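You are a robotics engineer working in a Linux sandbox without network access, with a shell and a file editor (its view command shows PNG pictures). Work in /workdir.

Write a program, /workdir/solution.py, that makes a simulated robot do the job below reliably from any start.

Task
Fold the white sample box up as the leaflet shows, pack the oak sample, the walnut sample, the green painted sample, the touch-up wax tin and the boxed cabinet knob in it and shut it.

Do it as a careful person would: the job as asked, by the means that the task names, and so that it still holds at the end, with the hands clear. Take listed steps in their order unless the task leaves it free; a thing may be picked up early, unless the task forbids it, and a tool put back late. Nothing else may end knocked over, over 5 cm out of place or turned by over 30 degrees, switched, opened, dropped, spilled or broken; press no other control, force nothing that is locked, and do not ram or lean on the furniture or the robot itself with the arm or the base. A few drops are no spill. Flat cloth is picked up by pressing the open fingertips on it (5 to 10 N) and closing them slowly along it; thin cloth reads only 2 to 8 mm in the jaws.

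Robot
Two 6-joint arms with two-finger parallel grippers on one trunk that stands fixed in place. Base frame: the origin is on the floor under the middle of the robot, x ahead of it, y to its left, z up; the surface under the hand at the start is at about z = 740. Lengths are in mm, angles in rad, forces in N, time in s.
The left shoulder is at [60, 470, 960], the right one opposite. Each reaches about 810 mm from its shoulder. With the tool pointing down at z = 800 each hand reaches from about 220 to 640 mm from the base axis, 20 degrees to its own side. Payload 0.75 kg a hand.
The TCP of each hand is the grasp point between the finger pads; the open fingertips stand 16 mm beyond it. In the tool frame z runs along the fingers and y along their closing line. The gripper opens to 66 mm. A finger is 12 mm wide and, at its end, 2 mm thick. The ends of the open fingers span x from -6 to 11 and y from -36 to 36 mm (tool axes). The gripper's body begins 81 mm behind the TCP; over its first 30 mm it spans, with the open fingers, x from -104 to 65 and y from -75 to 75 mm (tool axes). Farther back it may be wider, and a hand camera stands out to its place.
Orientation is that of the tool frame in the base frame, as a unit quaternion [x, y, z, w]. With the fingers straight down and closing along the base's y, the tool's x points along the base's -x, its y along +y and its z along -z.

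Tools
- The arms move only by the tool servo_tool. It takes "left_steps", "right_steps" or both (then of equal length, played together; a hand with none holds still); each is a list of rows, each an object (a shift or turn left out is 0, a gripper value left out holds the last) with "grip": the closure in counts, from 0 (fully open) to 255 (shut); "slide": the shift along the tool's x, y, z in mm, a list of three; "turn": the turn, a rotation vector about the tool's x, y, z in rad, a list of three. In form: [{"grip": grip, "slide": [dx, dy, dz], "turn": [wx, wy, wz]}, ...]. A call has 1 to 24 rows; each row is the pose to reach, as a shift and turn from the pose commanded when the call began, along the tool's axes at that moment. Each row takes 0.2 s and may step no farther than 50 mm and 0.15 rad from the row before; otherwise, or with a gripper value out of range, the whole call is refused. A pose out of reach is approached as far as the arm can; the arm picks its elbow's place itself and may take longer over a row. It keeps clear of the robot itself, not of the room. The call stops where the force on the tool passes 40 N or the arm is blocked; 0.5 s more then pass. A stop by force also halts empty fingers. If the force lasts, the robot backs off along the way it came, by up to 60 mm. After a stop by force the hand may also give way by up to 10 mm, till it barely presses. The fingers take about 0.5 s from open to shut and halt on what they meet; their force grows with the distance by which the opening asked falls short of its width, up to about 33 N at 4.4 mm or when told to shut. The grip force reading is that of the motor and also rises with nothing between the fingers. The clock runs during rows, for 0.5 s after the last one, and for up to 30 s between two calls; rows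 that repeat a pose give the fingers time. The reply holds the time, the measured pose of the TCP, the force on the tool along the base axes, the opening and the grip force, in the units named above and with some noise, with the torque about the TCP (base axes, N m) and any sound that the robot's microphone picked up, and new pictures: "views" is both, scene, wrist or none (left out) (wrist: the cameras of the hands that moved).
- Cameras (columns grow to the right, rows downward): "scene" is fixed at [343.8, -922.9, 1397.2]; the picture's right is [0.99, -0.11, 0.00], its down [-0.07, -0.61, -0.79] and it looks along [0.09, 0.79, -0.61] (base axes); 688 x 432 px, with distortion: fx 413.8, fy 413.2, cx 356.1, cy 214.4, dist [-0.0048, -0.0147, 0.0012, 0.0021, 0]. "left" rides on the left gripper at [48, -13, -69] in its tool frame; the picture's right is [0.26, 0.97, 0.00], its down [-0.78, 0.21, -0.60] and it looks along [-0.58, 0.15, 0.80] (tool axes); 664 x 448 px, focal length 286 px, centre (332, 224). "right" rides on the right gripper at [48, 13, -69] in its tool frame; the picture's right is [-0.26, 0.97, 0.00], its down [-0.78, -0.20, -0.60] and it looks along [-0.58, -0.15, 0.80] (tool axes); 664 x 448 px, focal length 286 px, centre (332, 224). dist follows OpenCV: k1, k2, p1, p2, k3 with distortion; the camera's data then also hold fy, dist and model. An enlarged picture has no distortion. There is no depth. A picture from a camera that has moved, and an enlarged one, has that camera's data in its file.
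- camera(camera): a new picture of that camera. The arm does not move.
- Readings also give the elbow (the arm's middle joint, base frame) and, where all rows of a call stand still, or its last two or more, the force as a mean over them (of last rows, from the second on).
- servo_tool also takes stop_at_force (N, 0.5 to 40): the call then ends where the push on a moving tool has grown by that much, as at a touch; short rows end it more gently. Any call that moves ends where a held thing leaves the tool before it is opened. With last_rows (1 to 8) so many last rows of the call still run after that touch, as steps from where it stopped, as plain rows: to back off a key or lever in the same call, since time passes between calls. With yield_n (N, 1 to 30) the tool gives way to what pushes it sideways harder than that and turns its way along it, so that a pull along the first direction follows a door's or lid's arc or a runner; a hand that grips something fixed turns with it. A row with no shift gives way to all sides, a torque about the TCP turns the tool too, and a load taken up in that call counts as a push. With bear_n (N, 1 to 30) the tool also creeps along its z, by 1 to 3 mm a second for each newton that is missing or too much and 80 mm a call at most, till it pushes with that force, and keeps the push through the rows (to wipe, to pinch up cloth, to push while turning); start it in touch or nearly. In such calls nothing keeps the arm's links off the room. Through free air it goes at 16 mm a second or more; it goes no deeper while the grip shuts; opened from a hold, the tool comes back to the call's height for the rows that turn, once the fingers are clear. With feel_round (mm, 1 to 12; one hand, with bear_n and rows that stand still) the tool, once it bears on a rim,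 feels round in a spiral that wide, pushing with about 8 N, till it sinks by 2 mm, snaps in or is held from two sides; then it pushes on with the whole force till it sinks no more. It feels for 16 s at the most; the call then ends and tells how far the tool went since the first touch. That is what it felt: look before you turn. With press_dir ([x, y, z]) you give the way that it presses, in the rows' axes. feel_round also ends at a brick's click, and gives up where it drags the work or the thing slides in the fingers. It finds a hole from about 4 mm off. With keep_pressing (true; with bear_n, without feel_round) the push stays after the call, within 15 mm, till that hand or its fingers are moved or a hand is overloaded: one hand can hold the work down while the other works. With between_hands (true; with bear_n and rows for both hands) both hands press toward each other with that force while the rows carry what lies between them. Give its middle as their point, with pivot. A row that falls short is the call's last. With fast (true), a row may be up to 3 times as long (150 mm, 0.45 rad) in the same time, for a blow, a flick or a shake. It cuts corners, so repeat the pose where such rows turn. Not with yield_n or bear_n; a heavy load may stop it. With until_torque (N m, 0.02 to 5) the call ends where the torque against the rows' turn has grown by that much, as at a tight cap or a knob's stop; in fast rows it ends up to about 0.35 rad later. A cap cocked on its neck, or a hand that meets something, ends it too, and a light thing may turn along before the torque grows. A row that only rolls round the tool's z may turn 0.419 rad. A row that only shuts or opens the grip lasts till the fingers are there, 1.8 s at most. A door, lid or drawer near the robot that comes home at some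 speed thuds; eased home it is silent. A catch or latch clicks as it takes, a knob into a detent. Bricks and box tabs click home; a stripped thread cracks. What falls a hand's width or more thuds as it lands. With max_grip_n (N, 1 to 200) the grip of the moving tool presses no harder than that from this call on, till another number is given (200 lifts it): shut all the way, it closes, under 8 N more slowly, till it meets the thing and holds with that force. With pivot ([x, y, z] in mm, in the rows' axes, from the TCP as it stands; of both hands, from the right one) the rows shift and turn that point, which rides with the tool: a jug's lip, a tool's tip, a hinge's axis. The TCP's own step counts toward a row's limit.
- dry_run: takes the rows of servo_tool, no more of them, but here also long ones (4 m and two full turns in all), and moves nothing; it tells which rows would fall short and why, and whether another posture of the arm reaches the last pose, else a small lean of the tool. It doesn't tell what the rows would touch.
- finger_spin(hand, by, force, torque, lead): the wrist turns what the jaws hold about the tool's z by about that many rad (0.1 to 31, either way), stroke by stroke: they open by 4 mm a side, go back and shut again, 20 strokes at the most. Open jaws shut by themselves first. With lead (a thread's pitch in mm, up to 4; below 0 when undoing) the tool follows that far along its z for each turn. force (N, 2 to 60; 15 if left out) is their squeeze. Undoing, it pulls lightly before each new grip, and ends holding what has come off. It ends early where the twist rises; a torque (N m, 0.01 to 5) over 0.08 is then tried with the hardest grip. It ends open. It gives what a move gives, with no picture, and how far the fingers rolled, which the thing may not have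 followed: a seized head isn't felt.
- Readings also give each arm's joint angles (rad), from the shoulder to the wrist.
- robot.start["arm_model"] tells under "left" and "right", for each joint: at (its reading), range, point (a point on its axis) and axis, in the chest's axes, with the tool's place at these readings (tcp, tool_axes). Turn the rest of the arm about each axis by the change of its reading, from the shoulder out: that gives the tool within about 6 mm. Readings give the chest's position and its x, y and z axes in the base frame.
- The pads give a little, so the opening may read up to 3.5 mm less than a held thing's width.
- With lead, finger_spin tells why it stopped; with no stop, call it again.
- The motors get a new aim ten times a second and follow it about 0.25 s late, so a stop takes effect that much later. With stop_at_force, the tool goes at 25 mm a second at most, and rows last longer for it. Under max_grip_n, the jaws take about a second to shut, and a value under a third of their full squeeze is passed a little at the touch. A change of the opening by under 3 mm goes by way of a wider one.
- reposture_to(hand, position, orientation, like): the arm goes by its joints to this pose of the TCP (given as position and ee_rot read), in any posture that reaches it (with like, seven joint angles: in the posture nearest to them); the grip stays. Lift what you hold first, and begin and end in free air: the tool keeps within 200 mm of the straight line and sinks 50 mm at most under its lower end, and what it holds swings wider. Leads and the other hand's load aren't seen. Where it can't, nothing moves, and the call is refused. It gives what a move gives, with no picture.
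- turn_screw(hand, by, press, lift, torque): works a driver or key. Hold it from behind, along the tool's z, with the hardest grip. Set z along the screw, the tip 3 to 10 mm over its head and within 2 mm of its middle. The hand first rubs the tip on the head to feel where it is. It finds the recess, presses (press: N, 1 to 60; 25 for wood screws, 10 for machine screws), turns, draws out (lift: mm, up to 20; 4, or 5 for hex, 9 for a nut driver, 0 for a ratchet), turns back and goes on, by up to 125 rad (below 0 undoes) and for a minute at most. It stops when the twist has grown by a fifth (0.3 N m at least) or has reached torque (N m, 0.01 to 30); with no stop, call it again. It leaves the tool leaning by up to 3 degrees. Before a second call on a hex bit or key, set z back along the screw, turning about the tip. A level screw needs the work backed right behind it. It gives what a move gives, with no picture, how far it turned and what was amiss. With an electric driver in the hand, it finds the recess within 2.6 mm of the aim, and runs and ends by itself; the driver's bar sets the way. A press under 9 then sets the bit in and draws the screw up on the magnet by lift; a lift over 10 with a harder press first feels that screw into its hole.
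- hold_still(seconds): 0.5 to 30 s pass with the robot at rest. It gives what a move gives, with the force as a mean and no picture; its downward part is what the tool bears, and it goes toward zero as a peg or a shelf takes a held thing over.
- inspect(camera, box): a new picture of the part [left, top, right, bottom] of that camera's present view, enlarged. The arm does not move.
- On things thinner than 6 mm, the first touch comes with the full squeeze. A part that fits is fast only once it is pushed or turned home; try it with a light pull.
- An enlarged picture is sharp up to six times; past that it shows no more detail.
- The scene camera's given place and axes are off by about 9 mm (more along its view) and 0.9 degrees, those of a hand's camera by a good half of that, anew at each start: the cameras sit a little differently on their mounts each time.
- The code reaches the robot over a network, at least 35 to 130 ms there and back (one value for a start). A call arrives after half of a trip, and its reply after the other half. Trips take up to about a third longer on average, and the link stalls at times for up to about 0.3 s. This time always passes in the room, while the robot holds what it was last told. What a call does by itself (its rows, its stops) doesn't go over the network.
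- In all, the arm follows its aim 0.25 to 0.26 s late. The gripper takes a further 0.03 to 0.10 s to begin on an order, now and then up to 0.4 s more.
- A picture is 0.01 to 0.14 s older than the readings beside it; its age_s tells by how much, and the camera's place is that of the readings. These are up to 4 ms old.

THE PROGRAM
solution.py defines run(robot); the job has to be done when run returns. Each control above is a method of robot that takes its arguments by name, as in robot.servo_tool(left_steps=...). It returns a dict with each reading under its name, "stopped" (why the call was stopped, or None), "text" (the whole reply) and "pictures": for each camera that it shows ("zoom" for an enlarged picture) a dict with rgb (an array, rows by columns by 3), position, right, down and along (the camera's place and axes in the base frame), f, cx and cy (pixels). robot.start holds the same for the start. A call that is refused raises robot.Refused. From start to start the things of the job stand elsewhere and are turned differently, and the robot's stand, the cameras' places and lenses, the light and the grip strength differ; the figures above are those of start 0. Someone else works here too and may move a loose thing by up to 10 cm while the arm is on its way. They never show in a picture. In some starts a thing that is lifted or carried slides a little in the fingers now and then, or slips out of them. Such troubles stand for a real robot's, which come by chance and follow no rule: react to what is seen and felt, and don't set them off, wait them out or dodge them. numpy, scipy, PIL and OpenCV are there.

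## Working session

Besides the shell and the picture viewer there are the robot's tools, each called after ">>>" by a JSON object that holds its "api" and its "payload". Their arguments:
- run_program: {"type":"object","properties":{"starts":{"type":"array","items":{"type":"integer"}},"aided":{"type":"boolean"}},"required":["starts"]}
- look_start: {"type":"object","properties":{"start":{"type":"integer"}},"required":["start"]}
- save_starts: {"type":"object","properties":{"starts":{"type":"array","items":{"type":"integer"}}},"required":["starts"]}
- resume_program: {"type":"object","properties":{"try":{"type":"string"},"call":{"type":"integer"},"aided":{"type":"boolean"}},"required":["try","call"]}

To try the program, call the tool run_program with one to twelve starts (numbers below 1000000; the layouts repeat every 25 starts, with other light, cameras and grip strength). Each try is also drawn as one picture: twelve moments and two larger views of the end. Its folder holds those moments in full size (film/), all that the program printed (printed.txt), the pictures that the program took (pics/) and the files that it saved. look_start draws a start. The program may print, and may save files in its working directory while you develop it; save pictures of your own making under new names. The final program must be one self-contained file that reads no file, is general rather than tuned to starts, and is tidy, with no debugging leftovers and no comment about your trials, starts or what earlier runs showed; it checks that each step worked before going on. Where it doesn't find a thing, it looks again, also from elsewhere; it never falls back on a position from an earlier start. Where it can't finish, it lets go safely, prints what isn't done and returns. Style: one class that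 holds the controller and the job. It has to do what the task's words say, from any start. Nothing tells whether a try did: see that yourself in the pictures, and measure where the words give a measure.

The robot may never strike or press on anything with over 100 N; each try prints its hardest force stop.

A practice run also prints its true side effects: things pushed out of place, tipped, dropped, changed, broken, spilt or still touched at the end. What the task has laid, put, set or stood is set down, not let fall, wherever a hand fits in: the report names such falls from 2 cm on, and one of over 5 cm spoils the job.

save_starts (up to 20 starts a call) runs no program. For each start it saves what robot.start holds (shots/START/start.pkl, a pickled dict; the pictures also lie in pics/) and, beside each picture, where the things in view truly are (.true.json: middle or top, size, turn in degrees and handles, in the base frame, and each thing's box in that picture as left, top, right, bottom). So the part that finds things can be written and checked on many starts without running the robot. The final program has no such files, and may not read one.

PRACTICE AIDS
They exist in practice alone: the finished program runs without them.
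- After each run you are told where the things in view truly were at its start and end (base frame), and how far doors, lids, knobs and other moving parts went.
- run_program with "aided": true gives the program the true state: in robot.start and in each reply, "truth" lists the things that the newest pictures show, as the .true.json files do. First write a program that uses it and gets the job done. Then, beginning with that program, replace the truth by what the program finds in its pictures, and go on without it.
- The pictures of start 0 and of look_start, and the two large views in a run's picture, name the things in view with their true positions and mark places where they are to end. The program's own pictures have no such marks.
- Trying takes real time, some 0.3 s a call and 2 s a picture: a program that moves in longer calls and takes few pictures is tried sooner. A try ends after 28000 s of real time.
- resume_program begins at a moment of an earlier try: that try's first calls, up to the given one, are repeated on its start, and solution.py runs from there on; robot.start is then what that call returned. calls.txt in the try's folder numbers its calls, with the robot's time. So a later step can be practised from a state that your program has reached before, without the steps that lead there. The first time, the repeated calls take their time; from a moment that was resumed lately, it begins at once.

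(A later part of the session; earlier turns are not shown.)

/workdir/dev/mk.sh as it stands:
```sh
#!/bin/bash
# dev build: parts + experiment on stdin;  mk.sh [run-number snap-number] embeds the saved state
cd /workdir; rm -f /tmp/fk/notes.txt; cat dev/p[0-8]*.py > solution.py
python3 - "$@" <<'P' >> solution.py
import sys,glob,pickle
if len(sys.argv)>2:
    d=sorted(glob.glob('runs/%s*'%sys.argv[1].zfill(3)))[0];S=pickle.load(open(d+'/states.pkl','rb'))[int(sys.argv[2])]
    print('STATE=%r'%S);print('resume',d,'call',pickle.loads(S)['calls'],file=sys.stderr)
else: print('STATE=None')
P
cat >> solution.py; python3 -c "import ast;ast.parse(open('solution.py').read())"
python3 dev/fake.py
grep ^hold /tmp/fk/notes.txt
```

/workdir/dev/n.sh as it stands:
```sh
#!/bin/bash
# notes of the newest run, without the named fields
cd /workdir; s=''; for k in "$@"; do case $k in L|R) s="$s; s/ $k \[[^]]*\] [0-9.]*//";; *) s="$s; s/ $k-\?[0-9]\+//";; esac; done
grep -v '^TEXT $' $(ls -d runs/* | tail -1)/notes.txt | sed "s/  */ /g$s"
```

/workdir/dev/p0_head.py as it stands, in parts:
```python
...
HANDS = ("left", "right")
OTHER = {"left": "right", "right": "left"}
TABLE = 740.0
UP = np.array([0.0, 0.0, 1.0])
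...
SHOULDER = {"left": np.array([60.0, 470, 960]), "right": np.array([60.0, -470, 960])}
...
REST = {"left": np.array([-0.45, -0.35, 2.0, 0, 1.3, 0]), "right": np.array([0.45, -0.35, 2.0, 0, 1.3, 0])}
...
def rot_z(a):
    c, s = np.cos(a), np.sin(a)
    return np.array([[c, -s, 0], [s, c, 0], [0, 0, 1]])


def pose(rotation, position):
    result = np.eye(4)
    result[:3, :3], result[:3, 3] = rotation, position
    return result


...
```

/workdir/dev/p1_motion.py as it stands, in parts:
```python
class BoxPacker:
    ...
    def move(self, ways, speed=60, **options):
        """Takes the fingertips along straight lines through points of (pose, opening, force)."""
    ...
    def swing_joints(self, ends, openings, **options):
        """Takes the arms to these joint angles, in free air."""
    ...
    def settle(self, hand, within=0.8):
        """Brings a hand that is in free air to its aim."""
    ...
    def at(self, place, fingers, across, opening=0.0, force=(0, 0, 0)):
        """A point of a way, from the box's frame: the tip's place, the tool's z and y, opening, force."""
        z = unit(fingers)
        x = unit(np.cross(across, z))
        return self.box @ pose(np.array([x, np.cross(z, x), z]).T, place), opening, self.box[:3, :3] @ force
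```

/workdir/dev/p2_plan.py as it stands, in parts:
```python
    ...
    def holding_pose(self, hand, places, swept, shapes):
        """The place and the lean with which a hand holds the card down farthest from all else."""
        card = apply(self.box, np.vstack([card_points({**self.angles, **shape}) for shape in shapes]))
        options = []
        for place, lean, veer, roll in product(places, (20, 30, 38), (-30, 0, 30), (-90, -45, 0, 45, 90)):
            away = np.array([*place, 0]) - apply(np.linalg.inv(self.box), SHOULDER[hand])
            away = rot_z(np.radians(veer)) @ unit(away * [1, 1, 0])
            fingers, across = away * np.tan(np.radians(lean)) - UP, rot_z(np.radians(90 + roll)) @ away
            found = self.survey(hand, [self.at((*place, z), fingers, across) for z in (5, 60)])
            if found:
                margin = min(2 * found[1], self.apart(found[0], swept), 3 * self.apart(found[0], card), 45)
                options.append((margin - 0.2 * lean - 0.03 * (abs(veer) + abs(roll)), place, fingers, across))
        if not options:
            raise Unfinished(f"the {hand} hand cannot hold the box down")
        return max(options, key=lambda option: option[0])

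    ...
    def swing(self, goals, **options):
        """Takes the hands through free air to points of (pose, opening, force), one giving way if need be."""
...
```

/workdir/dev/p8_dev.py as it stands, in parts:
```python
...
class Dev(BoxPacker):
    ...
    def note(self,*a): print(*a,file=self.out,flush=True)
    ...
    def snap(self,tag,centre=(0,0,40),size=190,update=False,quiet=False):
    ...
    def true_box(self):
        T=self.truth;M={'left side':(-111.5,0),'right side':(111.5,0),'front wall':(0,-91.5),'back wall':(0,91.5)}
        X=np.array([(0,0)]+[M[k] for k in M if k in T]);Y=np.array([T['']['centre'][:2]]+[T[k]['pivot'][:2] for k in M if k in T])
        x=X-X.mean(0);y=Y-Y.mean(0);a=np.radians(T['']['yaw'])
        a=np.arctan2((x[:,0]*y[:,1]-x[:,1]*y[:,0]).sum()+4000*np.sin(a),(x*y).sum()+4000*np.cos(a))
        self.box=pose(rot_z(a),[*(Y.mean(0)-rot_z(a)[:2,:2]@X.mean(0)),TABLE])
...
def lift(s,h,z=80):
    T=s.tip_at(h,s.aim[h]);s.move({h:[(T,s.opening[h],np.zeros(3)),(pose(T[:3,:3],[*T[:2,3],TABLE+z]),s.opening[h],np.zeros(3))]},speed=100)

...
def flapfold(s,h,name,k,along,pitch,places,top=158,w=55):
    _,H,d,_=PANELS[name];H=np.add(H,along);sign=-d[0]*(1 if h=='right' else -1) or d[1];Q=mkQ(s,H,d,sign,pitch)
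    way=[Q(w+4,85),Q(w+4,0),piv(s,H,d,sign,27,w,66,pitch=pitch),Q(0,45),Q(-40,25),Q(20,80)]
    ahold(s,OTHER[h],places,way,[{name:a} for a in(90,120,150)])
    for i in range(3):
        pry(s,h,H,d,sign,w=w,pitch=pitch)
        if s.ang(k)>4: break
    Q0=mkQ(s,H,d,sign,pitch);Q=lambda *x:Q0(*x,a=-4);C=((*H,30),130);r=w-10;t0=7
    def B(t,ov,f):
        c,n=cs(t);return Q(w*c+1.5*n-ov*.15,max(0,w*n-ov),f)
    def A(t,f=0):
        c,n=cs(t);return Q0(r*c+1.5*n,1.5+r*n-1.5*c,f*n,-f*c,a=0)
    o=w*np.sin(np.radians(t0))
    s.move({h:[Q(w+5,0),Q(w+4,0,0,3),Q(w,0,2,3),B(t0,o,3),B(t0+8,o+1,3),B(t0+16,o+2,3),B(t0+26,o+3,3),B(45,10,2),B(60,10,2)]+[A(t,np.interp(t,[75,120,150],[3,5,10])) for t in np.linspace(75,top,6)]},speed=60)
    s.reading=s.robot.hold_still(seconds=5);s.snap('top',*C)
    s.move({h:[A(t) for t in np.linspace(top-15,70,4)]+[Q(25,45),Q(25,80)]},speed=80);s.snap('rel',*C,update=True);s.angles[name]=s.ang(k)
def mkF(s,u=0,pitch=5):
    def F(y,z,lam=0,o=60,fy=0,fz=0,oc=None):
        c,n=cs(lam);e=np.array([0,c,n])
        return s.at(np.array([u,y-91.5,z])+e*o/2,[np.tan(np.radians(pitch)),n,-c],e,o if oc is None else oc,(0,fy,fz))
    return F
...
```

>>> {"api": "resume_program", "payload": {"try": "029_start13", "call": 4, "aided": true}}

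```text
start 13: the program ran to its end; ended at 235 s after 123 calls; force stops 0; side effects: sample box is still touched; sample box inner is still touched; picture: runs/049_start13/film.png
truly, at the start (base frame, mm): white sample box middle [402.0, -26.0, 741.0], turned 0.0 degrees; oak sample middle [318.0, -321.0, 749.0], turned 34.0 degrees; white sample box inside top [402.0, -24.0, 743.0], turned 0.0 degrees; walnut sample middle [674.0, -273.0, 749.0], turned -25.0 degrees; green painted sample middle [477.0, -297.0, 749.0], turned 20.0 degrees; touch-up wax tin middle [464.0, 543.0, 750.0], turned -27.0 degrees; boxed cabinet knob middle [399.0, 433.0, 752.0], turned 70.0 degrees; white sample box left front ear middle [263.0, -143.0, 741.0], turned to -0.0 degrees (shut 90.0, open 0.0); white sample box front wall middle [402.0, -145.0, 741.0], turned to -0.0 degrees (shut 90.0, open 0.0); white sample box wall top middle [402.0, -176.0, 741.0], turned to -0.0 degrees (shut 90.0, open 0.0); white sample box lid middle [402.0, 208.0, 741.0], turned to 0.0 degrees (shut 90.0, open 0.0); white sample box inner wall middle [402.0, -206.0, 741.0], turned to -0.0 degrees (shut 90.0, open 0.0); white sample box left lid wing middle [274.0, 211.0, 741.0], turned to 0.0 degrees (shut 90.0, open 0.0); white sample box left side middle [263.0, -26.0, 741.0], turned to 0.0 degrees (shut 90.0, open 0.0); white sample box back wall middle [402.0, 94.0, 741.0], turned to -0.0 degrees (shut 90.0, open 0.0); white sample box lid flap middle [402.0, 317.0, 741.0], turned to 0.0 degrees (shut 90.0, open 0.0)
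truly, at the end (base frame, mm): white sample box middle [423.0, -39.0, 741.0], turned 0.0 degrees; oak sample middle [318.0, -321.0, 749.0], turned 34.0 degrees; white sample box inside top [423.0, -37.0, 743.0], turned 0.0 degrees; walnut sample middle [674.0, -273.0, 749.0], turned -25.0 degrees; green painted sample middle [477.0, -297.0, 749.0], turned 20.0 degrees; touch-up wax tin middle [464.0, 543.0, 750.0], turned -27.0 degrees; boxed cabinet knob middle [399.0, 433.0, 752.0], turned 70.0 degrees; white sample box inner wall middle [422.0, -115.0, 770.0], turned to 62.4 degrees (shut 90.0, open 0.0); white sample box front wall middle [422.0, -131.0, 769.0], turned to 89.0 degrees (shut 90.0, open 0.0); white sample box wall top middle [422.0, -128.0, 796.0], turned to 97.3 degrees (shut 90.0, open 0.0); white sample box back wall middle [423.0, 81.0, 741.0], turned to 0.1 degrees (shut 90.0, open 0.0); white sample box left front ear middle [340.0, -127.0, 769.0], turned to 89.6 degrees (shut 90.0, open 0.0); white sample box left back ear middle [341.0, 46.0, 769.0], turned to 96.9 degrees (shut 90.0, open 0.0); white sample box right back ear middle [505.0, 50.0, 769.0], turned to 88.3 degrees (shut 90.0, open 0.0); white sample box right front ear middle [504.0, -127.0, 769.0], turned to 89.6 degrees (shut 90.0, open 0.0); white sample box left side middle [311.0, -38.0, 769.0], turned to 90.4 degrees (shut 90.0, open 0.0)
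truly, parts that move: white sample box left front ear turns from 90 (shut) to 0 (open) degrees: -0 at the start, -61.9 to 165.2 on the way, 89.6 at the end; white sample box front wall turns from 90 (shut) to 0 (open) degrees: -0 at the start, -0.2 to 90.5 on the way, 89 at the end; white sample box wall top turns from 90 (shut) to 0 (open) degrees: -0 at the start, -0.1 to 114.1 on the way, 97.3 at the end; white sample box lid turns from 90 (shut) to 0 (open) degrees: 0 at the start, -0.2 to 0 on the way, -0.1 at the end; white sample box inner wall turns from 90 (shut) to 0 (open) degrees: -0 at the start, -0 to 62.5 on the way, 62.4 at the end; white sample box left lid wing turns from 90 (shut) to 0 (open) degrees: 0 at the start, 0 to 0.1 on the way, 0.1 at the end; white sample box left side turns from 90 (shut) to 0 (open) degrees: 0 at the start, 0 to 156 on the way, 90.4 at the end; white sample box back wall turns from 90 (shut) to 0 (open) degrees: -0 at the start, -0 to 0.9 on the way, 0.1 at the end
```

```bash
cd /workdir; dev/n.sh L
```

```text
hold left margin -7 score 41 (-30, 50) [ 0.2 -0.3 -1. ] [0.8 0.6 0. ]
2 grip t28 R [139. -76.6 4. ] 52.6 | [[419, -34, 741], 0, 0] 
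3 piv t30 R [130.3 -80. 17.5] 51.6 | [[416, -34, 741], -1, 0] RS28
4 rel t33 R [141.2 -76. 11.1] 66.0 | [[416, -34, 741], -1, 0] RS8
5 top t43 R [ 39.7 -72.7 26.5] 61.2 | [[411, -38, 741], -4, 0] RS148 RFE-30 RBE-30
6 rel t45 R [106.3 -76.5 81.1] 60.4 | [[411, -38, 741], -4, 0] RS85 RFE-12 RBE-12
hold left margin -1 score 40 (30, 75) [ 0.1 -0.4 -1. ] [1. 0.3 0. ]
7 grip t68 R [-139. -69.4 2.2] 62.2 | [[412, -39, 741], -4, 0] RS85 RBE-12
8 piv t72 R [-126.2 -69.3 13.6] 42.3 | [[412, -39, 741], -4, 0] RS85 RBE-12
9 rel t75 R [-140.6 -67.9 9.3] 66.0 | [[412, -39, 741], -4, 0] RS85 RBE-12
10 grip t85 R [-135.2 -72.6 2.4] 52.5 | [[414, -39, 741], -3, 0] RS85 RBE-12
11 piv t89 R [-130.9 -72.3 16.3] 52.2 | [[414, -39, 741], -3, 0] LS30 RS85 RBE-12
12 rel t92 R [-141. -68.9 8.2] 66.0 | [[414, -39, 741], -3, 0] LS10 RS85 RBE-12
13 top t101 R [-30.5 -72.8 22. ] 60.4 | [[421, -37, 741], -1, 0] LS156 RS85 LFE-62 LBE-62 RBE-12
14 rel t103 R [-106.1 -70.5 84.4] 60.1 | [[421, -37, 741], -1, 0] LS90 RS85 LFE-31 LBE-31 RBE-12
hold right margin 27 score 37 (40, -75) [ 0.1 0.3 -1. ] [0.3 1. 0. ]
15 ear t121 R [ 37.9 -77.3 3.8] 3.1 | [[421, -37, 741], -1, 0] LS81 RS85 LFE-31 RFE-12 LBE169
16 rel t123 R [ 37.8 -77.2 3.8] 3.1 | [[421, -37, 741], -1, 0] LS81 RS85 RFE-12 LBE97
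hold right margin -8 score 40 (-40, -75) [ 0.1 0.4 -1. ] [-1. 0.2 0. ]
17 ear t139 R [-41.8 -76.2 4.8] 3.8 | [[421, -36, 741], 0, 0] LS81 RS72 LFE-31 LBE97 RBE155
18 rel t142 R [-41.8 -76. 4.8] 3.8 | [[420, -36, 741], 0, 0] LS81 LFE-31 LBE97 RBE88
hold left margin 25 score 37 (0, 75) [ 0.1 -0.6 -1. ] [ 0.8 -0.6 0. ]
19 ear t156 R [ 56.8 -48.4 10.2] 59.8 | [[420, -37, 741], 0, 0] LS81 RS74 RFE157 LBE97 RBE88
20 rel t158 R [ 38.2 -115.4 73.6] 59.8 | [[420, -37, 741], 0, 0] LS81 RS74 RFE90 LBE97 RBE88
21 side t162 R [101.2 -72.3 77.7] 59.8 | [[421, -37, 741], 0, 0] LS81 RS86 RFE84 LBE97 RBE88
hold left margin 21 score 31 (0, 75) [ 0.1 -0.6 -1. ] [-0.2 1. 0. ]
22 ear t178 R [-56.6 -42.9 9.4] 59.8 | [[421, -38, 741], 0, 0] LS79 RS86 LFE165 LBE97 RBE88
23 rel t180 R [ -39.7 -114.8 73.5] 59.8 | [[421, -38, 741], 0, 0] RS86 LFE94 RFE84 LBE97 RBE88
24 side t184 R [-102.1 -69.2 79.2] 59.8 | [[421, -38, 741], 0, 0] LS88 RS86 LFE93 LBE97 RBE88
hold left margin 43 score 25 (0, 70) [ 0.1 -0.8 -1. ] [0.6 0.8 0. ]
25 grip t202 R [ -15.6 -179.6 1.6] 53.1 | [[422, -38, 741], 0, 0] LS88 LFE93 RFE84 LBE97 RBE88
26 piv t205 R [ -15.3 -175.3 16.1] 52.0 | [[422, -38, 741], 0, 0] LS88 LFE93 RFE84 LBE97 RBE88 WT6 IW25
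27 rel t208 R [ -14. -185.6 5.9] 66.0 | [[422, -38, 741], 0, 0] LS88 LFE93 RFE84 LBE97 RBE88 IW7
28 f1 t211 R [ -15. -160. 46.3] 60.8 | [[422, -38, 741], 0, 0] LS88 LFE93 RFE84 LBE97 RBE88 FW12 WT11 IW20
29 f2 t213 R [ -13.8 -109.7 81. ] 60.4 | [[422, -38, 741], 0, 0] LS88 LFE93 RFE84 LBE97 RBE88 FW28 WT39 IW28
30 f3 t214 R [-14. -54.8 69.2] 60.1 | [[422, -38, 741], 0, 0] LS88 LFE93 RFE84 LBE97 RBE88 FW46 WT80 IW26
31 f4 t218 R [-15.5 -73.3 41.2] 60.0 | [[422, -38, 741], 0, 0] LS89 LFE93 RFE90 LBE97 RBE88 FW13 WT114 IW24
32 rel t222 R [ -15.6 -183.5 53.9] 47.4 | [[422, -38, 741], 0, 0] LS89 RS86 LFE93 LBE97 RBE88 FW20 WT63 IW12
33 g2 t226 R [ -4.2 -68.9 49.6] 63.9 | [[422, -38, 743], 0, 1] LS89 LFE93 RFE93 LBE97 RBE88 FW88 WT69 IW12
34 g0 t227 R [ -3.9 -67.4 42. ] 60.1 | [[422, -38, 741], 0, 0] LS89 LFE93 RFE97 LBE97 RBE88 FW90 WT77 IW14
35 g30 t228 R [ -4.4 -69.8 26.7] 48.0 | [[422, -38, 741], 0, 0] LS90 LFE92 RFE93 LBE97 RBE88 FW90 WT97 IW24
36 g60 t230 R [ -4.4 -75.7 16.7] 33.8 | [[422, -38, 741], 0, 0] LS90 LFE92 RFE92 LBE97 RBE88 FW90 WT98 IW48
37 g80 t232 R [ -4.2 -79. 12.6] 26.4 | [[422, -38, 741], 0, 0] LS90 LFE91 RFE91 LBE97 RBE88 FW90 WT98 IW59
38 g90 t233 R [ -4.4 -79.8 12.6] 24.8 | [[422, -38, 741], 0, 0] LS90 LFE90 RFE90 LBE97 RBE88 FW90 WT97 IW62
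39 g7 t235 R [ -5.4 -82.2 12.5] 30.1 | [[423, -39, 741], 0, 0] LS90 LFE90 RFE90 LBE97 RBE88 FW89 WT97 IW62
```

```bash
cd /workdir; dev/mk.sh 49 36 <<'E'
def run(robot):
    s=Dev(robot);h='right';F=mkF(s,0);C=((0,-100,40),110)
    s.move({h:[F(-2,18,0,30,3,-4,0),F(-2,18,-4,24,2,0,0)]},speed=30,max_grip_n=12);s.snap('a',*C)
    s.move({h:[F(-2,18,-4,16,2,0,0),F(-2,18,-4,10,2,0,0),F(-2,18,-4,10,2,0,0)]},speed=30,max_grip_n=200);s.snap('b',*C)
    s.move({h:[F(-2,18,4,10,2,0,0)]*3},speed=30);s.snap('c',*C)
    s.move({h:[F(-2,18,-10,10,2,-8,0)]*3},speed=30);s.snap('d',*C)
    s.move({h:[F(-1,18,-3,10,0,0,0)]+[F(-1,18,-3,10,0,0,40)]*3},speed=60);s.snap('open',*C)
E
```

```text
fake ok
snap:hands/slab/low resume runs/049_start13 call 121
```

>>> {"api": "resume_program", "payload": {"try": "049_start13", "call": 121, "aided": true}}

```text
start 13: the program ran to its end; ended at 238 s after 10 calls; force stops 0; side effects: sample box is still touched; picture: runs/050_start13/film.png
truly, at the start (base frame, mm): white sample box middle [402.0, -26.0, 741.0], turned 0.0 degrees; oak sample middle [318.0, -321.0, 749.0], turned 34.0 degrees; white sample box inside top [402.0, -24.0, 743.0], turned 0.0 degrees; walnut sample middle [674.0, -273.0, 749.0], turned -25.0 degrees; green painted sample middle [477.0, -297.0, 749.0], turned 20.0 degrees; touch-up wax tin middle [464.0, 543.0, 750.0], turned -27.0 degrees; boxed cabinet knob middle [399.0, 433.0, 752.0], turned 70.0 degrees; white sample box left front ear middle [263.0, -143.0, 741.0], turned to -0.0 degrees (shut 90.0, open 0.0); white sample box front wall middle [402.0, -145.0, 741.0], turned to -0.0 degrees (shut 90.0, open 0.0); white sample box wall top middle [402.0, -176.0, 741.0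], turned to -0.0 degrees (shut 90.0, open 0.0); white sample box lid middle [402.0, 208.0, 741.0], turned to 0.0 degrees (shut 90.0, open 0.0); white sample box inner wall middle [402.0, -206.0, 741.0], turned to -0.0 degrees (shut 90.0, open 0.0); white sample box left lid wing middle [274.0, 211.0, 741.0], turned to 0.0 degrees (shut 90.0, open 0.0); white sample box left side middle [263.0, -26.0, 741.0], turned to 0.0 degrees (shut 90.0, open 0.0); white sample box back wall middle [402.0, 94.0, 741.0], turned to -0.0 degrees (shut 90.0, open 0.0); white sample box lid flap middle [402.0, 317.0, 741.0], turned to 0.0 degrees (shut 90.0, open 0.0)
truly, at the end (base frame, mm): white sample box middle [425.0, -38.0, 741.0], turned 0.0 degrees; oak sample middle [318.0, -321.0, 749.0], turned 34.0 degrees; white sample box inside top [425.0, -36.0, 743.0], turned 0.0 degrees; walnut sample middle [674.0, -273.0, 749.0], turned -25.0 degrees; green painted sample middle [477.0, -297.0, 749.0], turned 20.0 degrees; touch-up wax tin middle [464.0, 543.0, 750.0], turned -27.0 degrees; boxed cabinet knob middle [399.0, 433.0, 752.0], turned 70.0 degrees; white sample box inner wall middle [426.0, -122.0, 770.0], turned to 97.7 degrees (shut 90.0, open 0.0); white sample box front wall middle [426.0, -129.0, 769.0], turned to 89.5 degrees (shut 90.0, open 0.0); white sample box wall top middle [426.0, -126.0, 797.0], turned to 81.5 degrees (shut 90.0, open 0.0); white sample box back wall middle [424.0, 82.0, 741.0], turned to 0.1 degrees (shut 90.0, open 0.0); white sample box left front ear middle [344.0, -127.0, 769.0], turned to 89.6 degrees (shut 90.0, open 0.0); white sample box left back ear middle [342.0, 46.0, 769.0], turned to 96.9 degrees (shut 90.0, open 0.0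); white sample box right back ear middle [507.0, 52.0, 770.0], turned to 88.3 degrees (shut 90.0, open 0.0); white sample box right front ear middle [508.0, -125.0, 770.0], turned to 89.6 degrees (shut 90.0, open 0.0); white sample box left side middle [314.0, -38.0, 769.0], turned to 90.3 degrees (shut 90.0, open 0.0)
truly, parts that move: white sample box left front ear turns from 90 (shut) to 0 (open) degrees: -0 at the start, -61.9 to 165.2 on the way, 89.6 at the end; white sample box front wall turns from 90 (shut) to 0 (open) degrees: -0 at the start, -0.2 to 90.5 on the way, 89.5 at the end; white sample box wall top turns from 90 (shut) to 0 (open) degrees: -0 at the start, -0.1 to 114.1 on the way, 81.5 at the end; white sample box lid turns from 90 (shut) to 0 (open) degrees: 0 at the start, -0.2 to 0 on the way, -0.1 at the end; white sample box inner wall turns from 90 (shut) to 0 (open) degrees: -0 at the start, -0 to 109.5 on the way, 97.7 at the end; white sample box left lid wing turns from 90 (shut) to 0 (open) degrees: 0 at the start, 0 to 0.1 on the way, 0.1 at the end; white sample box left side turns from 90 (shut) to 0 (open) degrees: 0 at the start, 0 to 156 on the way, 90.3 at the end; white sample box back wall turns from 90 (shut) to 0 (open) degrees: -0 at the start, -0 to 1 on the way, 0.1 at the end
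```

```bash
cd /workdir; dev/n.sh L LBE RBE
```

```text
37 a t232 R [ -4.1 -79.1 16.2] 26.8 | [[423, -38, 743], 0, 1] LS90 LFE92 RFE92 FW90 WT98 IW59
38 b t233 R [ -3.3 -82.4 17.4] 20.4 | [[423, -38, 743], 0, 1] LS90 LFE90 RFE90 FW89 WT84 IW81 BW1
39 c t235 R [ -3. -87.4 15.6] 8.5 | [[423, -38, 741], 0, 0] LS90 LFE90 RFE90 FW90 WT71 IW110
TEXT heard: click, click
40 d t237 R [ -0.9 -88.1 15.4] 10.7 | [[425, -38, 742], 0, 0] LS90 LFE90 RFE90 FW90 WT81 IW99
41 open t238 R [ 0.3 -88.2 16.4] 40.6 | [[425, -38, 741], 0, 0] LS90 LFE90 RFE90 FW90 WT82 IW98
```

```bash
cd /workdir; sed -i 's/product(places, (20, 30, 38),/product(places, (20, 30, 38, 46),/' dev/p2_plan.py; dev/mk.sh 50 41 <<'E'
def run(robot):
    s=Dev(robot);s.true_box();s.angles.update(front=90,top=82,inner=98)
    flapfold(s,'left',('wing',1),'RW',(0,25),(0,-8),[(u,v) for u in(-60,-30,0) for v in(200,220)],top=168,w=47.5)
    flapfold(s,'left',('wing',-1),'LW',(0,25),(0,-8),[(u,v) for u in(0,30,60) for v in(200,220)],top=168,w=47.5)
    flapfold(s,'left','flap','FLAP',(20,0),(0,0),[(u,v) for u in(-50,-20) for v in(200,220)],top=168,w=48.3)
E
```

```text
fake ok
snap:hands/slab/low 5:20/11/-13 6:20/20/-13 7:25/14/-13 8:9/12/-13 9:15/45/-13 10:7/74/6 11:7/70/-1 12:11/70/-1 13:7/70/-1 14:12/70/-1
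hold right margin 4 score 5 (-60, 200) [ 0.3  0.7 -1. ] [-0.9  0.4  0. ]
hold right margin 7 score -17 (0, 200) [ 0.5  0.9 -1. ] [-0.9  0.5  0. ]
hold right margin 44 score 4 (-50, 200) [ 0.4  0.7 -1. ] [-0.9  0.5  0. ]resume runs/050_start13 call 131
```

```bash
cd /workdir; cat > /tmp/it.py <<'E'
import json,glob,pickle,numpy as np
BP=pickle.load(open('dev/blankposes.pkl','rb'))
ALL={}
for n in range(25):
    T={}
    for f in glob.glob('shots/%d/pics/*.true.json'%n):
        d=json.load(open(f));d=d if isinstance(d,list) else d.get('things',d)
        for t in d:
            if 'white' not in t['name']: T[t['name']]=t
    ALL[n]=T;out=[]
    for k in ('oak sample','walnut sample','green painted sample','touch-up wax tin','boxed cabinet knob'):
        if k not in T: out.append('?');continue
        t=T[k];c=np.array(t['centre'][:2]);sh=np.array([60,470*np.sign(c[1])]);a=np.radians(t['yaw']);d=np.array([np.cos(a),np.sin(a)])
        if 'tin' in k: d=(c-sh)/np.linalg.norm(c-sh)
        p=next((p for p in range(0,70,2) if min(np.hypot(np.linalg.norm(c-sh-s*d*216*np.sin(np.radians(p))),744+216*np.cos(np.radians(p))-960) for s in(1,-1))<580),99)
        out.append('(%d,%d,%d)p%d'%(*c,t['yaw'],p))
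    print(n,np.round(BP[n],1).tolist(),*out,[k for k in T if k.split()[-1] not in('sample','tin','knob')] or '')
pickle.dump(ALL,open('dev/items.pkl','wb'))
E
python3 /tmp/it.py
```

```text
Traceback (most recent call last):
  File "/tmp/it.py", line 17, in <module>
    print(n,np.round(BP[n],1).tolist(),*out,[k for k in T if k.split()[-1] not in('sample','tin','knob')] or '')
            ~~~~~~~~^^^^^^^^^
ValueError: setting an array element with a sequence. The requested array has an inhomogeneous shape after 1 dimensions. The detected shape was (2,) + inhomogeneous part.
```

```bash
cd /workdir; sed -i "s/np.round(BP\[n\],1).tolist()/np.round(np.r_[BP[n][0],BP[n][1]],1).tolist()/" /tmp/it.py; python3 /tmp/it.py
```

```text
0 [400.8, -155.8, -0.2] (684,-341,-151)p18 (493,-543,98)p0 (526,-393,59)p0 (610,271,142)p2 (528,390,-104)p0 
1 [321.2, -21.9, -0.3] (395,-427,74)p0 (327,-330,-22)p0 (509,-410,-31)p0 (320,424,60)p0 (430,522,178)p0 
2 [395.9, -92.7, 0.5] (635,-477,81)p0 (442,-387,-109)p0 (712,-221,176)p40 (340,414,82)p0 (613,436,-123)p0 
3 [399.0, -109.8, -0.1] (265,-481,-108)p0 (431,-398,-100)p0 (634,-410,-95)p0 (568,402,-11)p0 (481,325,111)p0 
4 [438.1, 62.2, -0.4] (494,-247,-165)p0 (664,-222,164)p28 (664,-306,155)p18 (366,465,21)p0 (630,502,-67)p0 
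5 [453.2, 40.8, 2.8] (627,-210,13)p12 (501,-486,-36)p0 (593,-365,-147)p0 (450,522,-88)p0 (530,310,160)p0 
6 [349.3, -25.1, 0.1] (557,-333,174)p0 (365,-435,-66)p0 (448,-309,4)p0 (400,491,14)p0 (678,232,-8)p24 
7 [411.2, -36.1, 0.1] (625,-247,84)p18 (461,-310,-142)p0 (613,-404,69)p0 (579,375,116)p0 (716,480,126)p56 
8 [461.1, -46.5, 0.3] (557,-353,71)p0 (354,-435,83)p0 (765,-301,165)p58 (619,287,-1)p4 (519,372,14)p0 
9 [413.2, -24.1, 0.4] (278,-311,-161)p0 (502,-434,-147)p0 (675,-216,91)p99 (601,448,141)p0 (495,368,-128)p0 
10 [443.8, -8.9, 0.1] (312,-323,54)p0 (694,-153,145)p99 (490,-295,178)p0 (386,504,-71)p0 (565,423,4)p0 
11 [436.3, -126.6, -0.0] (339,-469,112)p0 (495,-416,65)p0 (584,-389,113)p0 (333,301,39)p0 (550,458,-107)p0 
12 [424.5, -77.7, -0.0] (351,-407,-47)p0 (488,-432,-68)p0 (614,-408,1)p0 (694,240,12)p28 (566,328,-91)p0 
13 [401.9, -25.7, -0.0] (318,-321,34)p0 (674,-273,-25)p26 (477,-297,20)p0 (464,543,-27)p0 (399,433,70)p0 
14 [381.6, -87.7, 0.2] (288,-404,15)p0 (493,-361,-33)p0 (526,-499,-56)p0 (503,512,65)p0 (552,293,-156)p0 
15 [461.3, -72.6, 0.2] (525,-503,125)p0 (600,-340,106)p0 (427,-425,-171)p0 (659,429,-150)p6 (707,219,6)p40 
16 [454.5, -94.2, 0.5] (572,-361,32)p0 (397,-351,77)p0 (446,-503,-88)p0 (279,353,133)p0 (618,354,75)p0 
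17 [408.4, -51.0, -0.3] (525,-420,-124)p0 (501,-296,166)p0 (601,-270,-52)p0 (472,409,-44)p0 (633,386,159)p0 
18 [454.1, -108.9, -0.1] (593,-393,-142)p0 (392,-411,-68)p0 (673,-285,-159)p18 (630,294,-61)p6 (525,314,-11)p0 
19 [372.2, -92.9, 0.4] (414,-434,149)p0 (519,-367,-76)p0 (582,-471,131)p0 (545,367,177)p0 (398,333,128)p0 
20 [389.9, 53.5, 0.6] (335,-238,-93)p0 (516,-293,-53)p0 (656,-285,135)p34 (418,521,81)p0 (513,312,8)p0 
21 [458.1, -91.8, 0.5] (606,-457,-77)p0 (660,-325,-151)p12 (468,-381,-173)p0 (483,303,-64)p0 (637,374,-137)p4 
22 [437.5, -149.8, 0.2] (546,-420,97)p0 (386,-491,-17)p0 (739,-219,-169)p44 (359,355,-143)p0 (563,314,11)p0 
23 [401.6, -67.0, -0.3] (451,-355,-28)p0 (632,-285,12)p6 (722,-419,42)p32 (500,347,-82)p0 (564,459,111)p0 
24 [453.3, -89.7, 0.5] (392,-369,-129)p0 (645,-480,-14)p2 (575,-354,-151)p0 (599,440,144)p0 (458,335,14)p0 
```

```bash
cd /workdir; cat >> dev/p8_dev.py <<'E'
def tow(s,h,B):
    F=mkF(s,0)
    for x in HANDS: lift(s,x,85)
    s.swing({h:F(-12,85,0,30)});s.move({h:[F(-12,35,0,30)]+[F(-2,35,0,10,oc=0)]*4},max_grip_n=15)
    s.swing_joints({OTHER[h]:REST[OTHER[h]]},s.opening)
    s.box=B;s.move({h:[F(-2,35,0,10,oc=0)]*2+[F(-12,35,0,30)]*2+[F(-12,85,0,30)]},speed=80);s.snap('tow',update=True)
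E
dev/mk.sh 50 41 <<'E'
def run(robot):
    s=Dev(robot);s.true_box();s.angles.update(front=90,top=82,inner=98)
    tow(s,'right',pose(np.eye(3),[410,-160,740]))
    flapfold(s,'left',('wing',1),'RW',(0,25),(0,-15),[(u,v) for u in(-60,-30,0) for v in(190,210)],top=168,w=47.5)
    flapfold(s,'left',('wing',-1),'LW',(0,25),(0,-10),[(u,v) for u in(0,30,60,90) for v in(190,210)],top=168,w=47.5)
    flapfold(s,'left','flap','FLAP',(20,0),(0,0),[(u,v) for u in(-50,-20) for v in(190,210)],top=168,w=48.3)
E
```

```text
fake ok
snap:hands/slab/low 4:13/58/24 6:91/-2/11 9:38/-2/11 11:10/63/118 14:3/30/11
hold right margin -5 score 39 (-60, 190) [ 0.3  0.2 -1. ] [0.3 1.  0. ]
hold right margin 12 score 20 (90, 190) [ 0.4  0.4 -1. ] [0.7 0.8 0. ]
hold right margin 26 score 31 (-50, 190) [ 0.7  0.4 -1. ] [-0.9 -0.5  0. ]resume runs/050_start13 call 131
```

>>> {"api": "resume_program", "payload": {"try": "050_start13", "call": 131, "aided": true}}

```text
start 13: the program crashed; ended at 320 s after 40 calls; force stops 0; side effects: sample box lid is still touched; picture: runs/051_start13/film.png
truly, at the start (base frame, mm): white sample box middle [402.0, -26.0, 741.0], turned 0.0 degrees; oak sample middle [318.0, -321.0, 749.0], turned 34.0 degrees; white sample box inside top [402.0, -24.0, 743.0], turned 0.0 degrees; walnut sample middle [674.0, -273.0, 749.0], turned -25.0 degrees; green painted sample middle [477.0, -297.0, 749.0], turned 20.0 degrees; touch-up wax tin middle [464.0, 543.0, 750.0], turned -27.0 degrees; boxed cabinet knob middle [399.0, 433.0, 752.0], turned 70.0 degrees; white sample box left front ear middle [263.0, -143.0, 741.0], turned to -0.0 degrees (shut 90.0, open 0.0); white sample box front wall middle [402.0, -145.0, 741.0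], turned to -0.0 degrees (shut 90.0, open 0.0); white sample box wall top middle [402.0, -176.0, 741.0], turned to -0.0 degrees (shut 90.0, open 0.0); white sample box lid middle [402.0, 208.0, 741.0], turned to 0.0 degrees (shut 90.0, open 0.0); white sample box inner wall middle [402.0, -206.0, 741.0], turned to -0.0 degrees (shut 90.0, open 0.0); white sample box left lid wing middle [274.0, 211.0, 741.0], turned to 0.0 degrees (shut 90.0, open 0.0); white sample box left side middle [263.0, -26.0, 741.0], turned to 0.0 degrees (shut 90.0, open 0.0); white sample box back wall middle [402.0, 94.0, 741.0], turned to -0.0 degrees (shut 90.0, open 0.0); white sample box lid flap middle [402.0, 317.0, 741.0], turned to 0.0 degrees (shut 90.0, open 0.0)
truly, at the end (base frame, mm): white sample box middle [422.0, -151.0, 742.0], turned 4.0 degrees; oak sample middle [318.0, -321.0, 749.0], turned 34.0 degrees; white sample box inside top [422.0, -149.0, 743.0], turned 4.0 degrees; walnut sample middle [674.0, -273.0, 749.0], turned -25.0 degrees; green painted sample middle [477.0, -297.0, 749.0], turned 20.0 degrees; touch-up wax tin middle [464.0, 543.0, 750.0], turned -27.0 degrees; boxed cabinet knob middle [399.0, 433.0, 752.0], turned 70.0 degrees; white sample box left lid wing middle [275.0, 75.0, 743.0], turned to 4.1 degrees (shut 90.0, open 0.0); white sample box lid middle [404.0, 82.0, 741.0], turned to 0.1 degrees (shut 90.0, open 0.0); white sample box back wall middle [412.0, -32.0, 741.0], turned to -0.1 degrees (shut 90.0, open 0.0); white sample box right lid wing middle [506.0, 93.0, 763.0], turned to 101.2 degrees (shut 90.0, open 0.0); white sample box right back ear middle [497.0, -56.0, 770.0], turned to 88.1 degrees (shut 90.0, open 0.0); white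 sample box left back ear middle [333.0, -73.0, 769.0], turned to 96.7 degrees (shut 90.0, open 0.0); white sample box lid flap middle [395.0, 191.0, 742.0], turned to 0.3 degrees (shut 90.0, open 0.0); white sample box right side middle [533.0, -142.0, 769.0], turned to 88.8 degrees (shut 90.0, open 0.0); white sample box left side middle [311.0, -160.0, 769.0], turned to 90.3 degrees (shut 90.0, open 0.0)
truly, parts that move: white sample box left front ear turns from 90 (shut) to 0 (open) degrees: -0 at the start, -0 to 89.6 on the way, 89.6 at the end; white sample box front wall turns from 90 (shut) to 0 (open) degrees: -0 at the start, -0 to 90.5 on the way, 89.5 at the end; white sample box wall top turns from 90 (shut) to 0 (open) degrees: -0 at the start, -0 to 98.4 on the way, 82.6 at the end; white sample box lid turns from 90 (shut) to 0 (open) degrees: 0 at the start, -0.1 to 0.1 on the way, 0.1 at the end; white sample box inner wall turns from 90 (shut) to 0 (open) degrees: -0 at the start, -0 to 109.5 on the way, 96.6 at the end; white sample box left lid wing turns from 90 (shut) to 0 (open) degrees: 0 at the start, 0 to 4.1 on the way, 4.1 at the end; white sample box left side turns from 90 (shut) to 0 (open) degrees: 0 at the start, 0 to 90.4 on the way, 90.3 at the end; white sample box back wall turns from 90 (shut) to 0 (open) degrees: -0 at the start, -0.1 to 1 on the way, -0.1 at the end
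Traceback (most recent call last):
  File "solution.py", line 608, in run
    flapfold(s,'left',('wing',-1),'LW',(0,25),(0,-10),[(u,v) for u in(0,30,60,90) for v in(190,210)],top=168,w=47.5)
    ~~~~~~~~^^^^^^^^^^^^^^^^^^^^^^^^^^^^^^^^^^^^^^^^^^^^^^^^^^^^^^^^^^^^^^^^^^^^^^^^^^^^^^^^^^^^^^^^^^^^^^^^^^^^^^^^
  File "solution.py", line 565, in flapfold
    s.move({h:[Q(w+5,0),Q(w+4,0,0,3),Q(w,0,2,3),B(t0,o,3),B(t0+8,o+1,3),B(t0+16,o+2,3),B(t0+26,o+3,3),B(45,10,2),B(60,10,2)]+[A(t,np.interp(t,[75,120,150],[3,5,10])) for t in np.linspace(75,top,6)]},speed=60)
    ~~~~~~^^^^^^^^^^^^^^^^^^^^^^^^^^^^^^^^^^^^^^^^^^^^^^^^^^^^^^^^^^^^^^^^^^^^^^^^^^^^^^^^^^^^^^^^^^^^^^^^^^^^^^^^^^^^^^^^^^^^^^^^^^^^^^^^^^^^^^^^^^^^^^^^^^^^^^^^^^^^^^^^^^^^^^^^^^^^^^^^^^^^^^^^^^^^^^^^^^^^^^
  File "solution.py", line 294, in move
    return self.play(tracks, **options)
           ~~~~~~~~~^^^^^^^^^^^^^^^^^^^
  File "solution.py", line 440, in play
    if s.fails>0: raise Unfinished('stops')
                  ^^^^^^^^^^^^^^^^^^^^^^^^^
<run_path>.Unfinished: stops
```

```bash
cd /workdir; dev/n.sh R LBE RBE LFE RFE LS RS FW WT IW
```

```text
42 tow t252 L [-94.5 500.6 289.6] 3.9 | [[411, -160, 742], 0, 0]
hold right margin -6 score 39 (-60, 190) [ 0.3 0.2 -1. ] [0.3 1. 0. ]
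43 grip t271 L [128.7 277.1 2.2] 47.7 | [[411, -160, 742], 0, 0]
44 piv t275 L [122.2 284. 14.2] 44.1 | [[415, -157, 741], 2, 0] RW30
45 rel t278 L [138.1 276.8 13.8] 66.0 | [[415, -157, 742], 2, 0] RW9
46 top t287 L [ 30.9 276. 9.1] 59.7 | [[421, -152, 742], 5, 0] RW172
47 rel t289 L [102.5 276.9 84.3] 59.8 | [[421, -152, 742], 5, 0] RW101
hold right margin 3 score 18 (30, 190) [ 0.1 0.8 -1. ] [0.2 1. 0. ]
48 grip t314 L [-127.6 277. 1.5] 50.9 | [[422, -151, 742], 4, 0] RW101
49 piv t317 L [-116.9 276.9 11.2] 34.6 | [[422, -151, 742], 4, 0] LW4 RW101
50 rel t320 L [-136.5 275.5 7.6] 66.0 | [[422, -151, 742], 4, 0] LW4 RW101
TEXT left hand out of reach, approached as far as the arm can: row 1 (row 1: the arm would meet the robot's body; short by 4.0 mm and 0.017 rad)
```

```bash
cd /workdir; sed -i 's/if s.ang(k)>4: break/if s.ang(k)>5.5: break/' dev/p8_dev.py; dev/mk.sh 51 47 <<'E'
def run(robot):
    s=Dev(robot)
    tow(s,'right',pose(rot_z(-.08),[410,-160,740]))
    flapfold(s,'left',('wing',-1),'LW',(0,25),(0,-10),[(u,v) for u in(0,30,60) for v in(175,190,210)],top=168,w=47.5)
    flapfold(s,'left','flap','FLAP',(20,0),(0,0),[(u,v) for u in(-50,-20,0) for v in(190,210)],top=168,w=48.3)
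E
```

```text
fake ok
snap:hands/slab/low 6:19/75/132 9:2/38/10
hold right margin 22 score 26 (30, 175) [ 0.   0.6 -1. ] [0.1 1.  0. ]
hold right margin 20 score 31 (-50, 190) [ 0.7  0.4 -1. ] [-0.8 -0.5  0. ]resume runs/051_start13 call 156
```

>>> {"api": "resume_program", "payload": {"try": "051_start13", "call": 155, "aided": true}}

```text
start 13: the program ran to its end; ended at 380 s after 44 calls; force stops 0; side effects: sample box lid is still touched; picture: runs/052_start13/film.png
truly, at the start (base frame, mm): white sample box middle [402.0, -26.0, 741.0], turned 0.0 degrees; oak sample middle [318.0, -321.0, 749.0], turned 34.0 degrees; white sample box inside top [402.0, -24.0, 743.0], turned 0.0 degrees; walnut sample middle [674.0, -273.0, 749.0], turned -25.0 degrees; green painted sample middle [477.0, -297.0, 749.0], turned 20.0 degrees; touch-up wax tin middle [464.0, 543.0, 750.0], turned -27.0 degrees; boxed cabinet knob middle [399.0, 433.0, 752.0], turned 70.0 degrees; white sample box left front ear middle [263.0, -143.0, 741.0], turned to -0.0 degrees (shut 90.0, open 0.0); white sample box front wall middle [402.0, -145.0, 741.0], turned to -0.0 degrees (shut 90.0, open 0.0); white sample box wall top middle [402.0, -176.0, 741.0], turned to -0.0 degrees (shut 90.0, open 0.0); white sample box lid middle [402.0, 208.0, 741.0], turned to 0.0 degrees (shut 90.0, open 0.0); white sample box inner wall middle [402.0, -206.0, 741.0], turned to -0.0 degrees (shut 90.0, open 0.0); white sample box left lid wing middle [274.0, 211.0, 741.0], turned to 0.0 degrees (shut 90.0, open 0.0); white sample box left side middle [263.0, -26.0, 741.0], turned to 0.0 degrees (shut 90.0, open 0.0); white sample box back wall middle [402.0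, 94.0, 741.0], turned to -0.0 degrees (shut 90.0, open 0.0); white sample box lid flap middle [402.0, 317.0, 741.0], turned to 0.0 degrees (shut 90.0, open 0.0)
truly, at the end (base frame, mm): white sample box middle [412.0, -157.0, 742.0], turned -4.0 degrees; white sample box inside top [412.0, -155.0, 743.0], turned -4.0 degrees; walnut sample middle [674.0, -273.0, 749.0], turned -25.0 degrees; green painted sample middle [477.0, -297.0, 749.0], turned 20.0 degrees; touch-up wax tin middle [464.0, 543.0, 750.0], turned -27.0 degrees; boxed cabinet knob middle [399.0, 433.0, 752.0], turned 70.0 degrees; white sample box lid middle [430.0, 76.0, 741.0], turned to 0.1 degrees (shut 90.0, open 0.0); white sample box back wall middle [421.0, -38.0, 741.0], turned to -0.1 degrees (shut 90.0, open 0.0); white sample box lid flap middle [436.0, 158.0, 764.0], turned to 101.2 degrees (shut 90.0, open 0.0); white sample box left lid wing middle [327.0, 87.0, 763.0], turned to 101.0 degrees (shut 90.0, open 0.0); white sample box left back ear middle [337.0, -66.0, 769.0], turned to 96.7 degrees (shut 90.0, open 0.0); white sample box right lid wing middle [532.0, 72.0, 763.0], turned to 101.1 degrees (shut 90.0, open 0.0); white sample box right back ear middle [501.0, -74.0, 770.0], turned to 88.0 degrees (shut 90.0, open 0.0); white sample box left side middle [301.0, -148.0, 769.0], turned to 90.2 degrees (shut 90.0, open 0.0); white sample box right side middle [524.0, -165.0, 769.0], turned to 88.9 degrees (shut 90.0, open 0.0); white sample box inner wall middle [406.0, -241.0, 770.0], turned to 96.1 degrees (shut 90.0, open 0.0)
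truly, parts that move: white sample box left front ear turns from 90 (shut) to 0 (open) degrees: -0 at the start, -0 to 89.6 on the way, 89.6 at the end; white sample box front wall turns from 90 (shut) to 0 (open) degrees: -0 at the start, -0 to 89.6 on the way, 89.5 at the end; white sample box wall top turns from 90 (shut) to 0 (open) degrees: -0 at the start, -0 to 83.1 on the way, 83.1 at the end; white sample box lid turns from 90 (shut) to 0 (open) degrees: 0 at the start, -0.1 to 0.1 on the way, 0.1 at the end; white sample box inner wall turns from 90 (shut) to 0 (open) degrees: -0 at the start, -0 to 98.1 on the way, 96.1 at the end; white sample box left lid wing turns from 90 (shut) to 0 (open) degrees: 0 at the start, 0 to 172 on the way, 101 at the end; white sample box left side turns from 90 (shut) to 0 (open) degrees: 0 at the start, 0 to 90.3 on the way, 90.2 at the end; white sample box back wall turns from 90 (shut) to 0 (open) degrees: -0 at the start, -0.1 to 0.1 on the way, -0.1 at the end
```

```bash
cd /workdir; dev/n.sh R LBE RBE LFE RFE LS RS FW WT IW
```

```text
48 tow t303 L [-134.4 490.9 288.4] 59.8 | [[412, -159, 742], -3, 0]
hold right margin 21 score 26 (30, 175) [ 0.1 0.6 -1. ] [0.1 1. 0. ]
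49 grip t321 L [-126.9 279.7 1.5] 52.2 | [[412, -159, 742], -3, 0] RW101
50 piv t324 L [-122. 280. 14.9] 50.1 | [[412, -159, 742], -3, 0] LW35 RW101
51 rel t327 L [-136.4 276.4 7.6] 66.0 | [[412, -159, 742], -3, 0] LW12 RW101
52 top t336 L [-36.7 280.4 8. ] 60.4 | [[411, -158, 741], -4, 0] LW172 RW101
53 rel t338 L [-101.3 275.9 84.3] 60.0 | [[411, -158, 742], -4, 0] LW101 RW101
hold right margin 21 score 7 (-20, 190) [ 0.7 0.4 -1. ] [0.9 0.5 0. ]
54 grip t362 L [ 18.4 342.2 0.5] 52.8 | [[413, -157, 742], -4, 0] LW101 RW101
55 piv t366 L [ 18.2 338. 14.2] 50.5 | [[413, -157, 742], -4, 0] LW101 RW101 FLAP35
56 rel t368 L [ 19.8 349.9 6. ] 66.0 | [[413, -157, 742], -4, 0] LW101 RW101 FLAP12
57 top t378 L [ 10.8 242.8 8.5] 60.3 | [[412, -157, 742], -4, 0] LW101 RW101 FLAP172
58 rel t380 L [ 20.2 316.7 80.9] 60.0 | [[412, -157, 742], -4, 0] LW101 RW101 FLAP101
```

```bash
cd /workdir; cat >> dev/p8_dev.py <<'E'
def pack(s,h,c,yaw,width,high,place,along,pitch):
    d=rot_z(np.radians(yaw))[:,0];d=d*np.sign(d@(np.r_[c,0]-SHOULDER[h]*[1,1,0]));t=np.tan(np.radians(pitch));B=s.box
    s.box=pose(np.eye(3),[*c,TABLE]);sg=1
    P=[s.at((0,0,z),d*t-UP,sg*np.cross(UP,d),o) for z,o in((70,66),(25,66),(5,66),(5,0),(5,0),(5,0),(5,0),(5,0),(85,0))]
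    s.box=B;a=np.array([*along,0.]);o=width+6
    Q=[s.at((*place,z),a*t-UP,sg*np.cross(UP,a),o) for z,o in((85,0),(32,0),(7,0),(7,0),(7,o),(7,o),(7,o),(85,o))]
    s.swing({h:P[0]});s.move({h:P[1:2]},speed=100);s.settle(h,1.5);s.move({h:P[2:]},max_grip_n=20)
    s.move({h:Q[:1]},speed=200);s.move({h:Q[1:2]},speed=100);s.settle(h,1.5);s.move({h:Q[2:]});s.snap('put',update=True)
    s.note({k:(v['centre'],v['yaw']) for k,v in s.truth.items() if k.split()[-1:] in(['sample'],['tin'],['knob'])})
E
dev/mk.sh 52 58 <<'E'
def run(robot):
    s=Dev(robot)
    tow(s,'right',pose(rot_z(0),[390,-35,740]))
    pack(s,'right',(318,-321),34,46,19,(-58,-22),(0,1),10)
    pack(s,'right',(674,-273),-25,46,19,(58,-22),(0,1),30)
    pack(s,'right',(477,-297),20,46,19,(0,-22),(0,1),10)
    s.swing_joints({'right':REST['right']},s.opening)
    pack(s,'left',(399,433),70,44,24,(28,48),(1,0),10)
    pack(s,'left',(464,543),10,51,20,(-52,48),(0,-1),10)
E
```

```text
fake ok
snap:hands/slab/low resume runs/052_start13 call 200
```

>>> {"api": "resume_program", "payload": {"try": "052_start13", "call": 199, "aided": true}}

```text
start 13: the program ran to its end; ended at 486 s after 50 calls; force stops 0; side effects: none; picture: runs/053_start13/film.png
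truly, at the start (base frame, mm): white sample box middle [402.0, -26.0, 741.0], turned 0.0 degrees; oak sample middle [318.0, -321.0, 749.0], turned 34.0 degrees; white sample box inside top [402.0, -24.0, 743.0], turned 0.0 degrees; walnut sample middle [674.0, -273.0, 749.0], turned -25.0 degrees; green painted sample middle [477.0, -297.0, 749.0], turned 20.0 degrees; touch-up wax tin middle [464.0, 543.0, 750.0], turned -27.0 degrees; boxed cabinet knob middle [399.0, 433.0, 752.0], turned 70.0 degrees; white sample box left front ear middle [263.0, -143.0, 741.0], turned to -0.0 degrees (shut 90.0, open 0.0); white sample box front wall middle [402.0, -145.0, 741.0], turned to -0.0 degrees (shut 90.0, open 0.0); white sample box wall top middle [402.0, -176.0, 741.0], turned to -0.0 degrees (shut 90.0, open 0.0); white sample box lid middle [402.0, 208.0, 741.0], turned to 0.0 degrees (shut 90.0, open 0.0); white sample box inner wall middle [402.0, -206.0, 741.0], turned to -0.0 degrees (shut 90.0, open 0.0); white sample box left lid wing middle [274.0, 211.0, 741.0], turned to 0.0 degrees (shut 90.0, open 0.0); white sample box left side middle [263.0, -26.0, 741.0], turned to 0.0 degrees (shut 90.0, open 0.0); white sample box back wall middle [402.0, 94.0, 741.0], turned to -0.0 degrees (shut 90.0, open 0.0); white sample box lid flap middle [402.0, 317.0, 741.0], turned to 0.0 degrees (shut 90.0, open 0.0)
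truly, at the end (base frame, mm): white sample box middle [391.0, -39.0, 741.0], turned 0.0 degrees; oak sample middle [334.0, -390.0, 749.0], turned 34.0 degrees; white sample box inside top [391.0, -37.0, 743.0], turned 0.0 degrees; walnut sample middle [453.0, -62.0, 752.0], turned 91.0 degrees; green painted sample middle [390.0, -63.0, 752.0], turned 89.0 degrees; touch-up wax tin middle [338.0, 8.0, 753.0], turned -127.0 degrees; boxed cabinet knob middle [419.0, 9.0, 755.0], turned 1.0 degrees; white sample box left back ear middle [308.0, 46.0, 769.0], turned to 96.6 degrees (shut 90.0, open 0.0); white sample box left side middle [279.0, -39.0, 769.0], turned to 90.2 degrees (shut 90.0, open 0.0); white sample box back wall middle [391.0, 81.0, 742.0], turned to 0.0 degrees (shut 90.0, open 0.0); white sample box wall top middle [391.0, -127.0, 797.0], turned to 83.9 degrees (shut 90.0, open 0.0); white sample box left front ear middle [309.0, -127.0, 769.0], turned to 89.6 degrees (shut 90.0, open 0.0); white sample box right back ear middle [473.0, 51.0, 770.0], turned to 88.0 degrees (shut 90.0, open 0.0); white sample box inner wall middle [391.0, -123.0, 770.0], turned to 95.4 degrees (shut 90.0, open 0.0); white sample box front wall middle [391.0, -131.0, 769.0], turned to 89.5 degrees (shut 90.0, open 0.0); white sample box right side middle [503.0, -38.0, 769.0], turned to 88.9 degrees (shut 90.0, open 0.0)
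truly, parts that move: white sample box left front ear turns from 90 (shut) to 0 (open) degrees: -0 at the start, -0 to 89.6 on the way, 89.6 at the end; white sample box front wall turns from 90 (shut) to 0 (open) degrees: -0 at the start, -0 to 89.6 on the way, 89.5 at the end; white sample box wall top turns from 90 (shut) to 0 (open) degrees: -0 at the start, -0 to 84 on the way, 83.9 at the end; white sample box lid turns from 90 (shut) to 0 (open) degrees: 0 at the start, -0.1 to 0.1 on the way, -0 at the end; white sample box inner wall turns from 90 (shut) to 0 (open) degrees: -0 at the start, -0 to 97.5 on the way, 95.4 at the end; white sample box left lid wing turns from 90 (shut) to 0 (open) degrees: 0 at the start, 0 to 172 on the way, 101 at the end; white sample box left side turns from 90 (shut) to 0 (open) degrees: 0 at the start, 0 to 90.3 on the way, 90.2 at the end; white sample box back wall turns from 90 (shut) to 0 (open) degrees: -0 at the start, -0.1 to -0 on the way, 0 at the end
```

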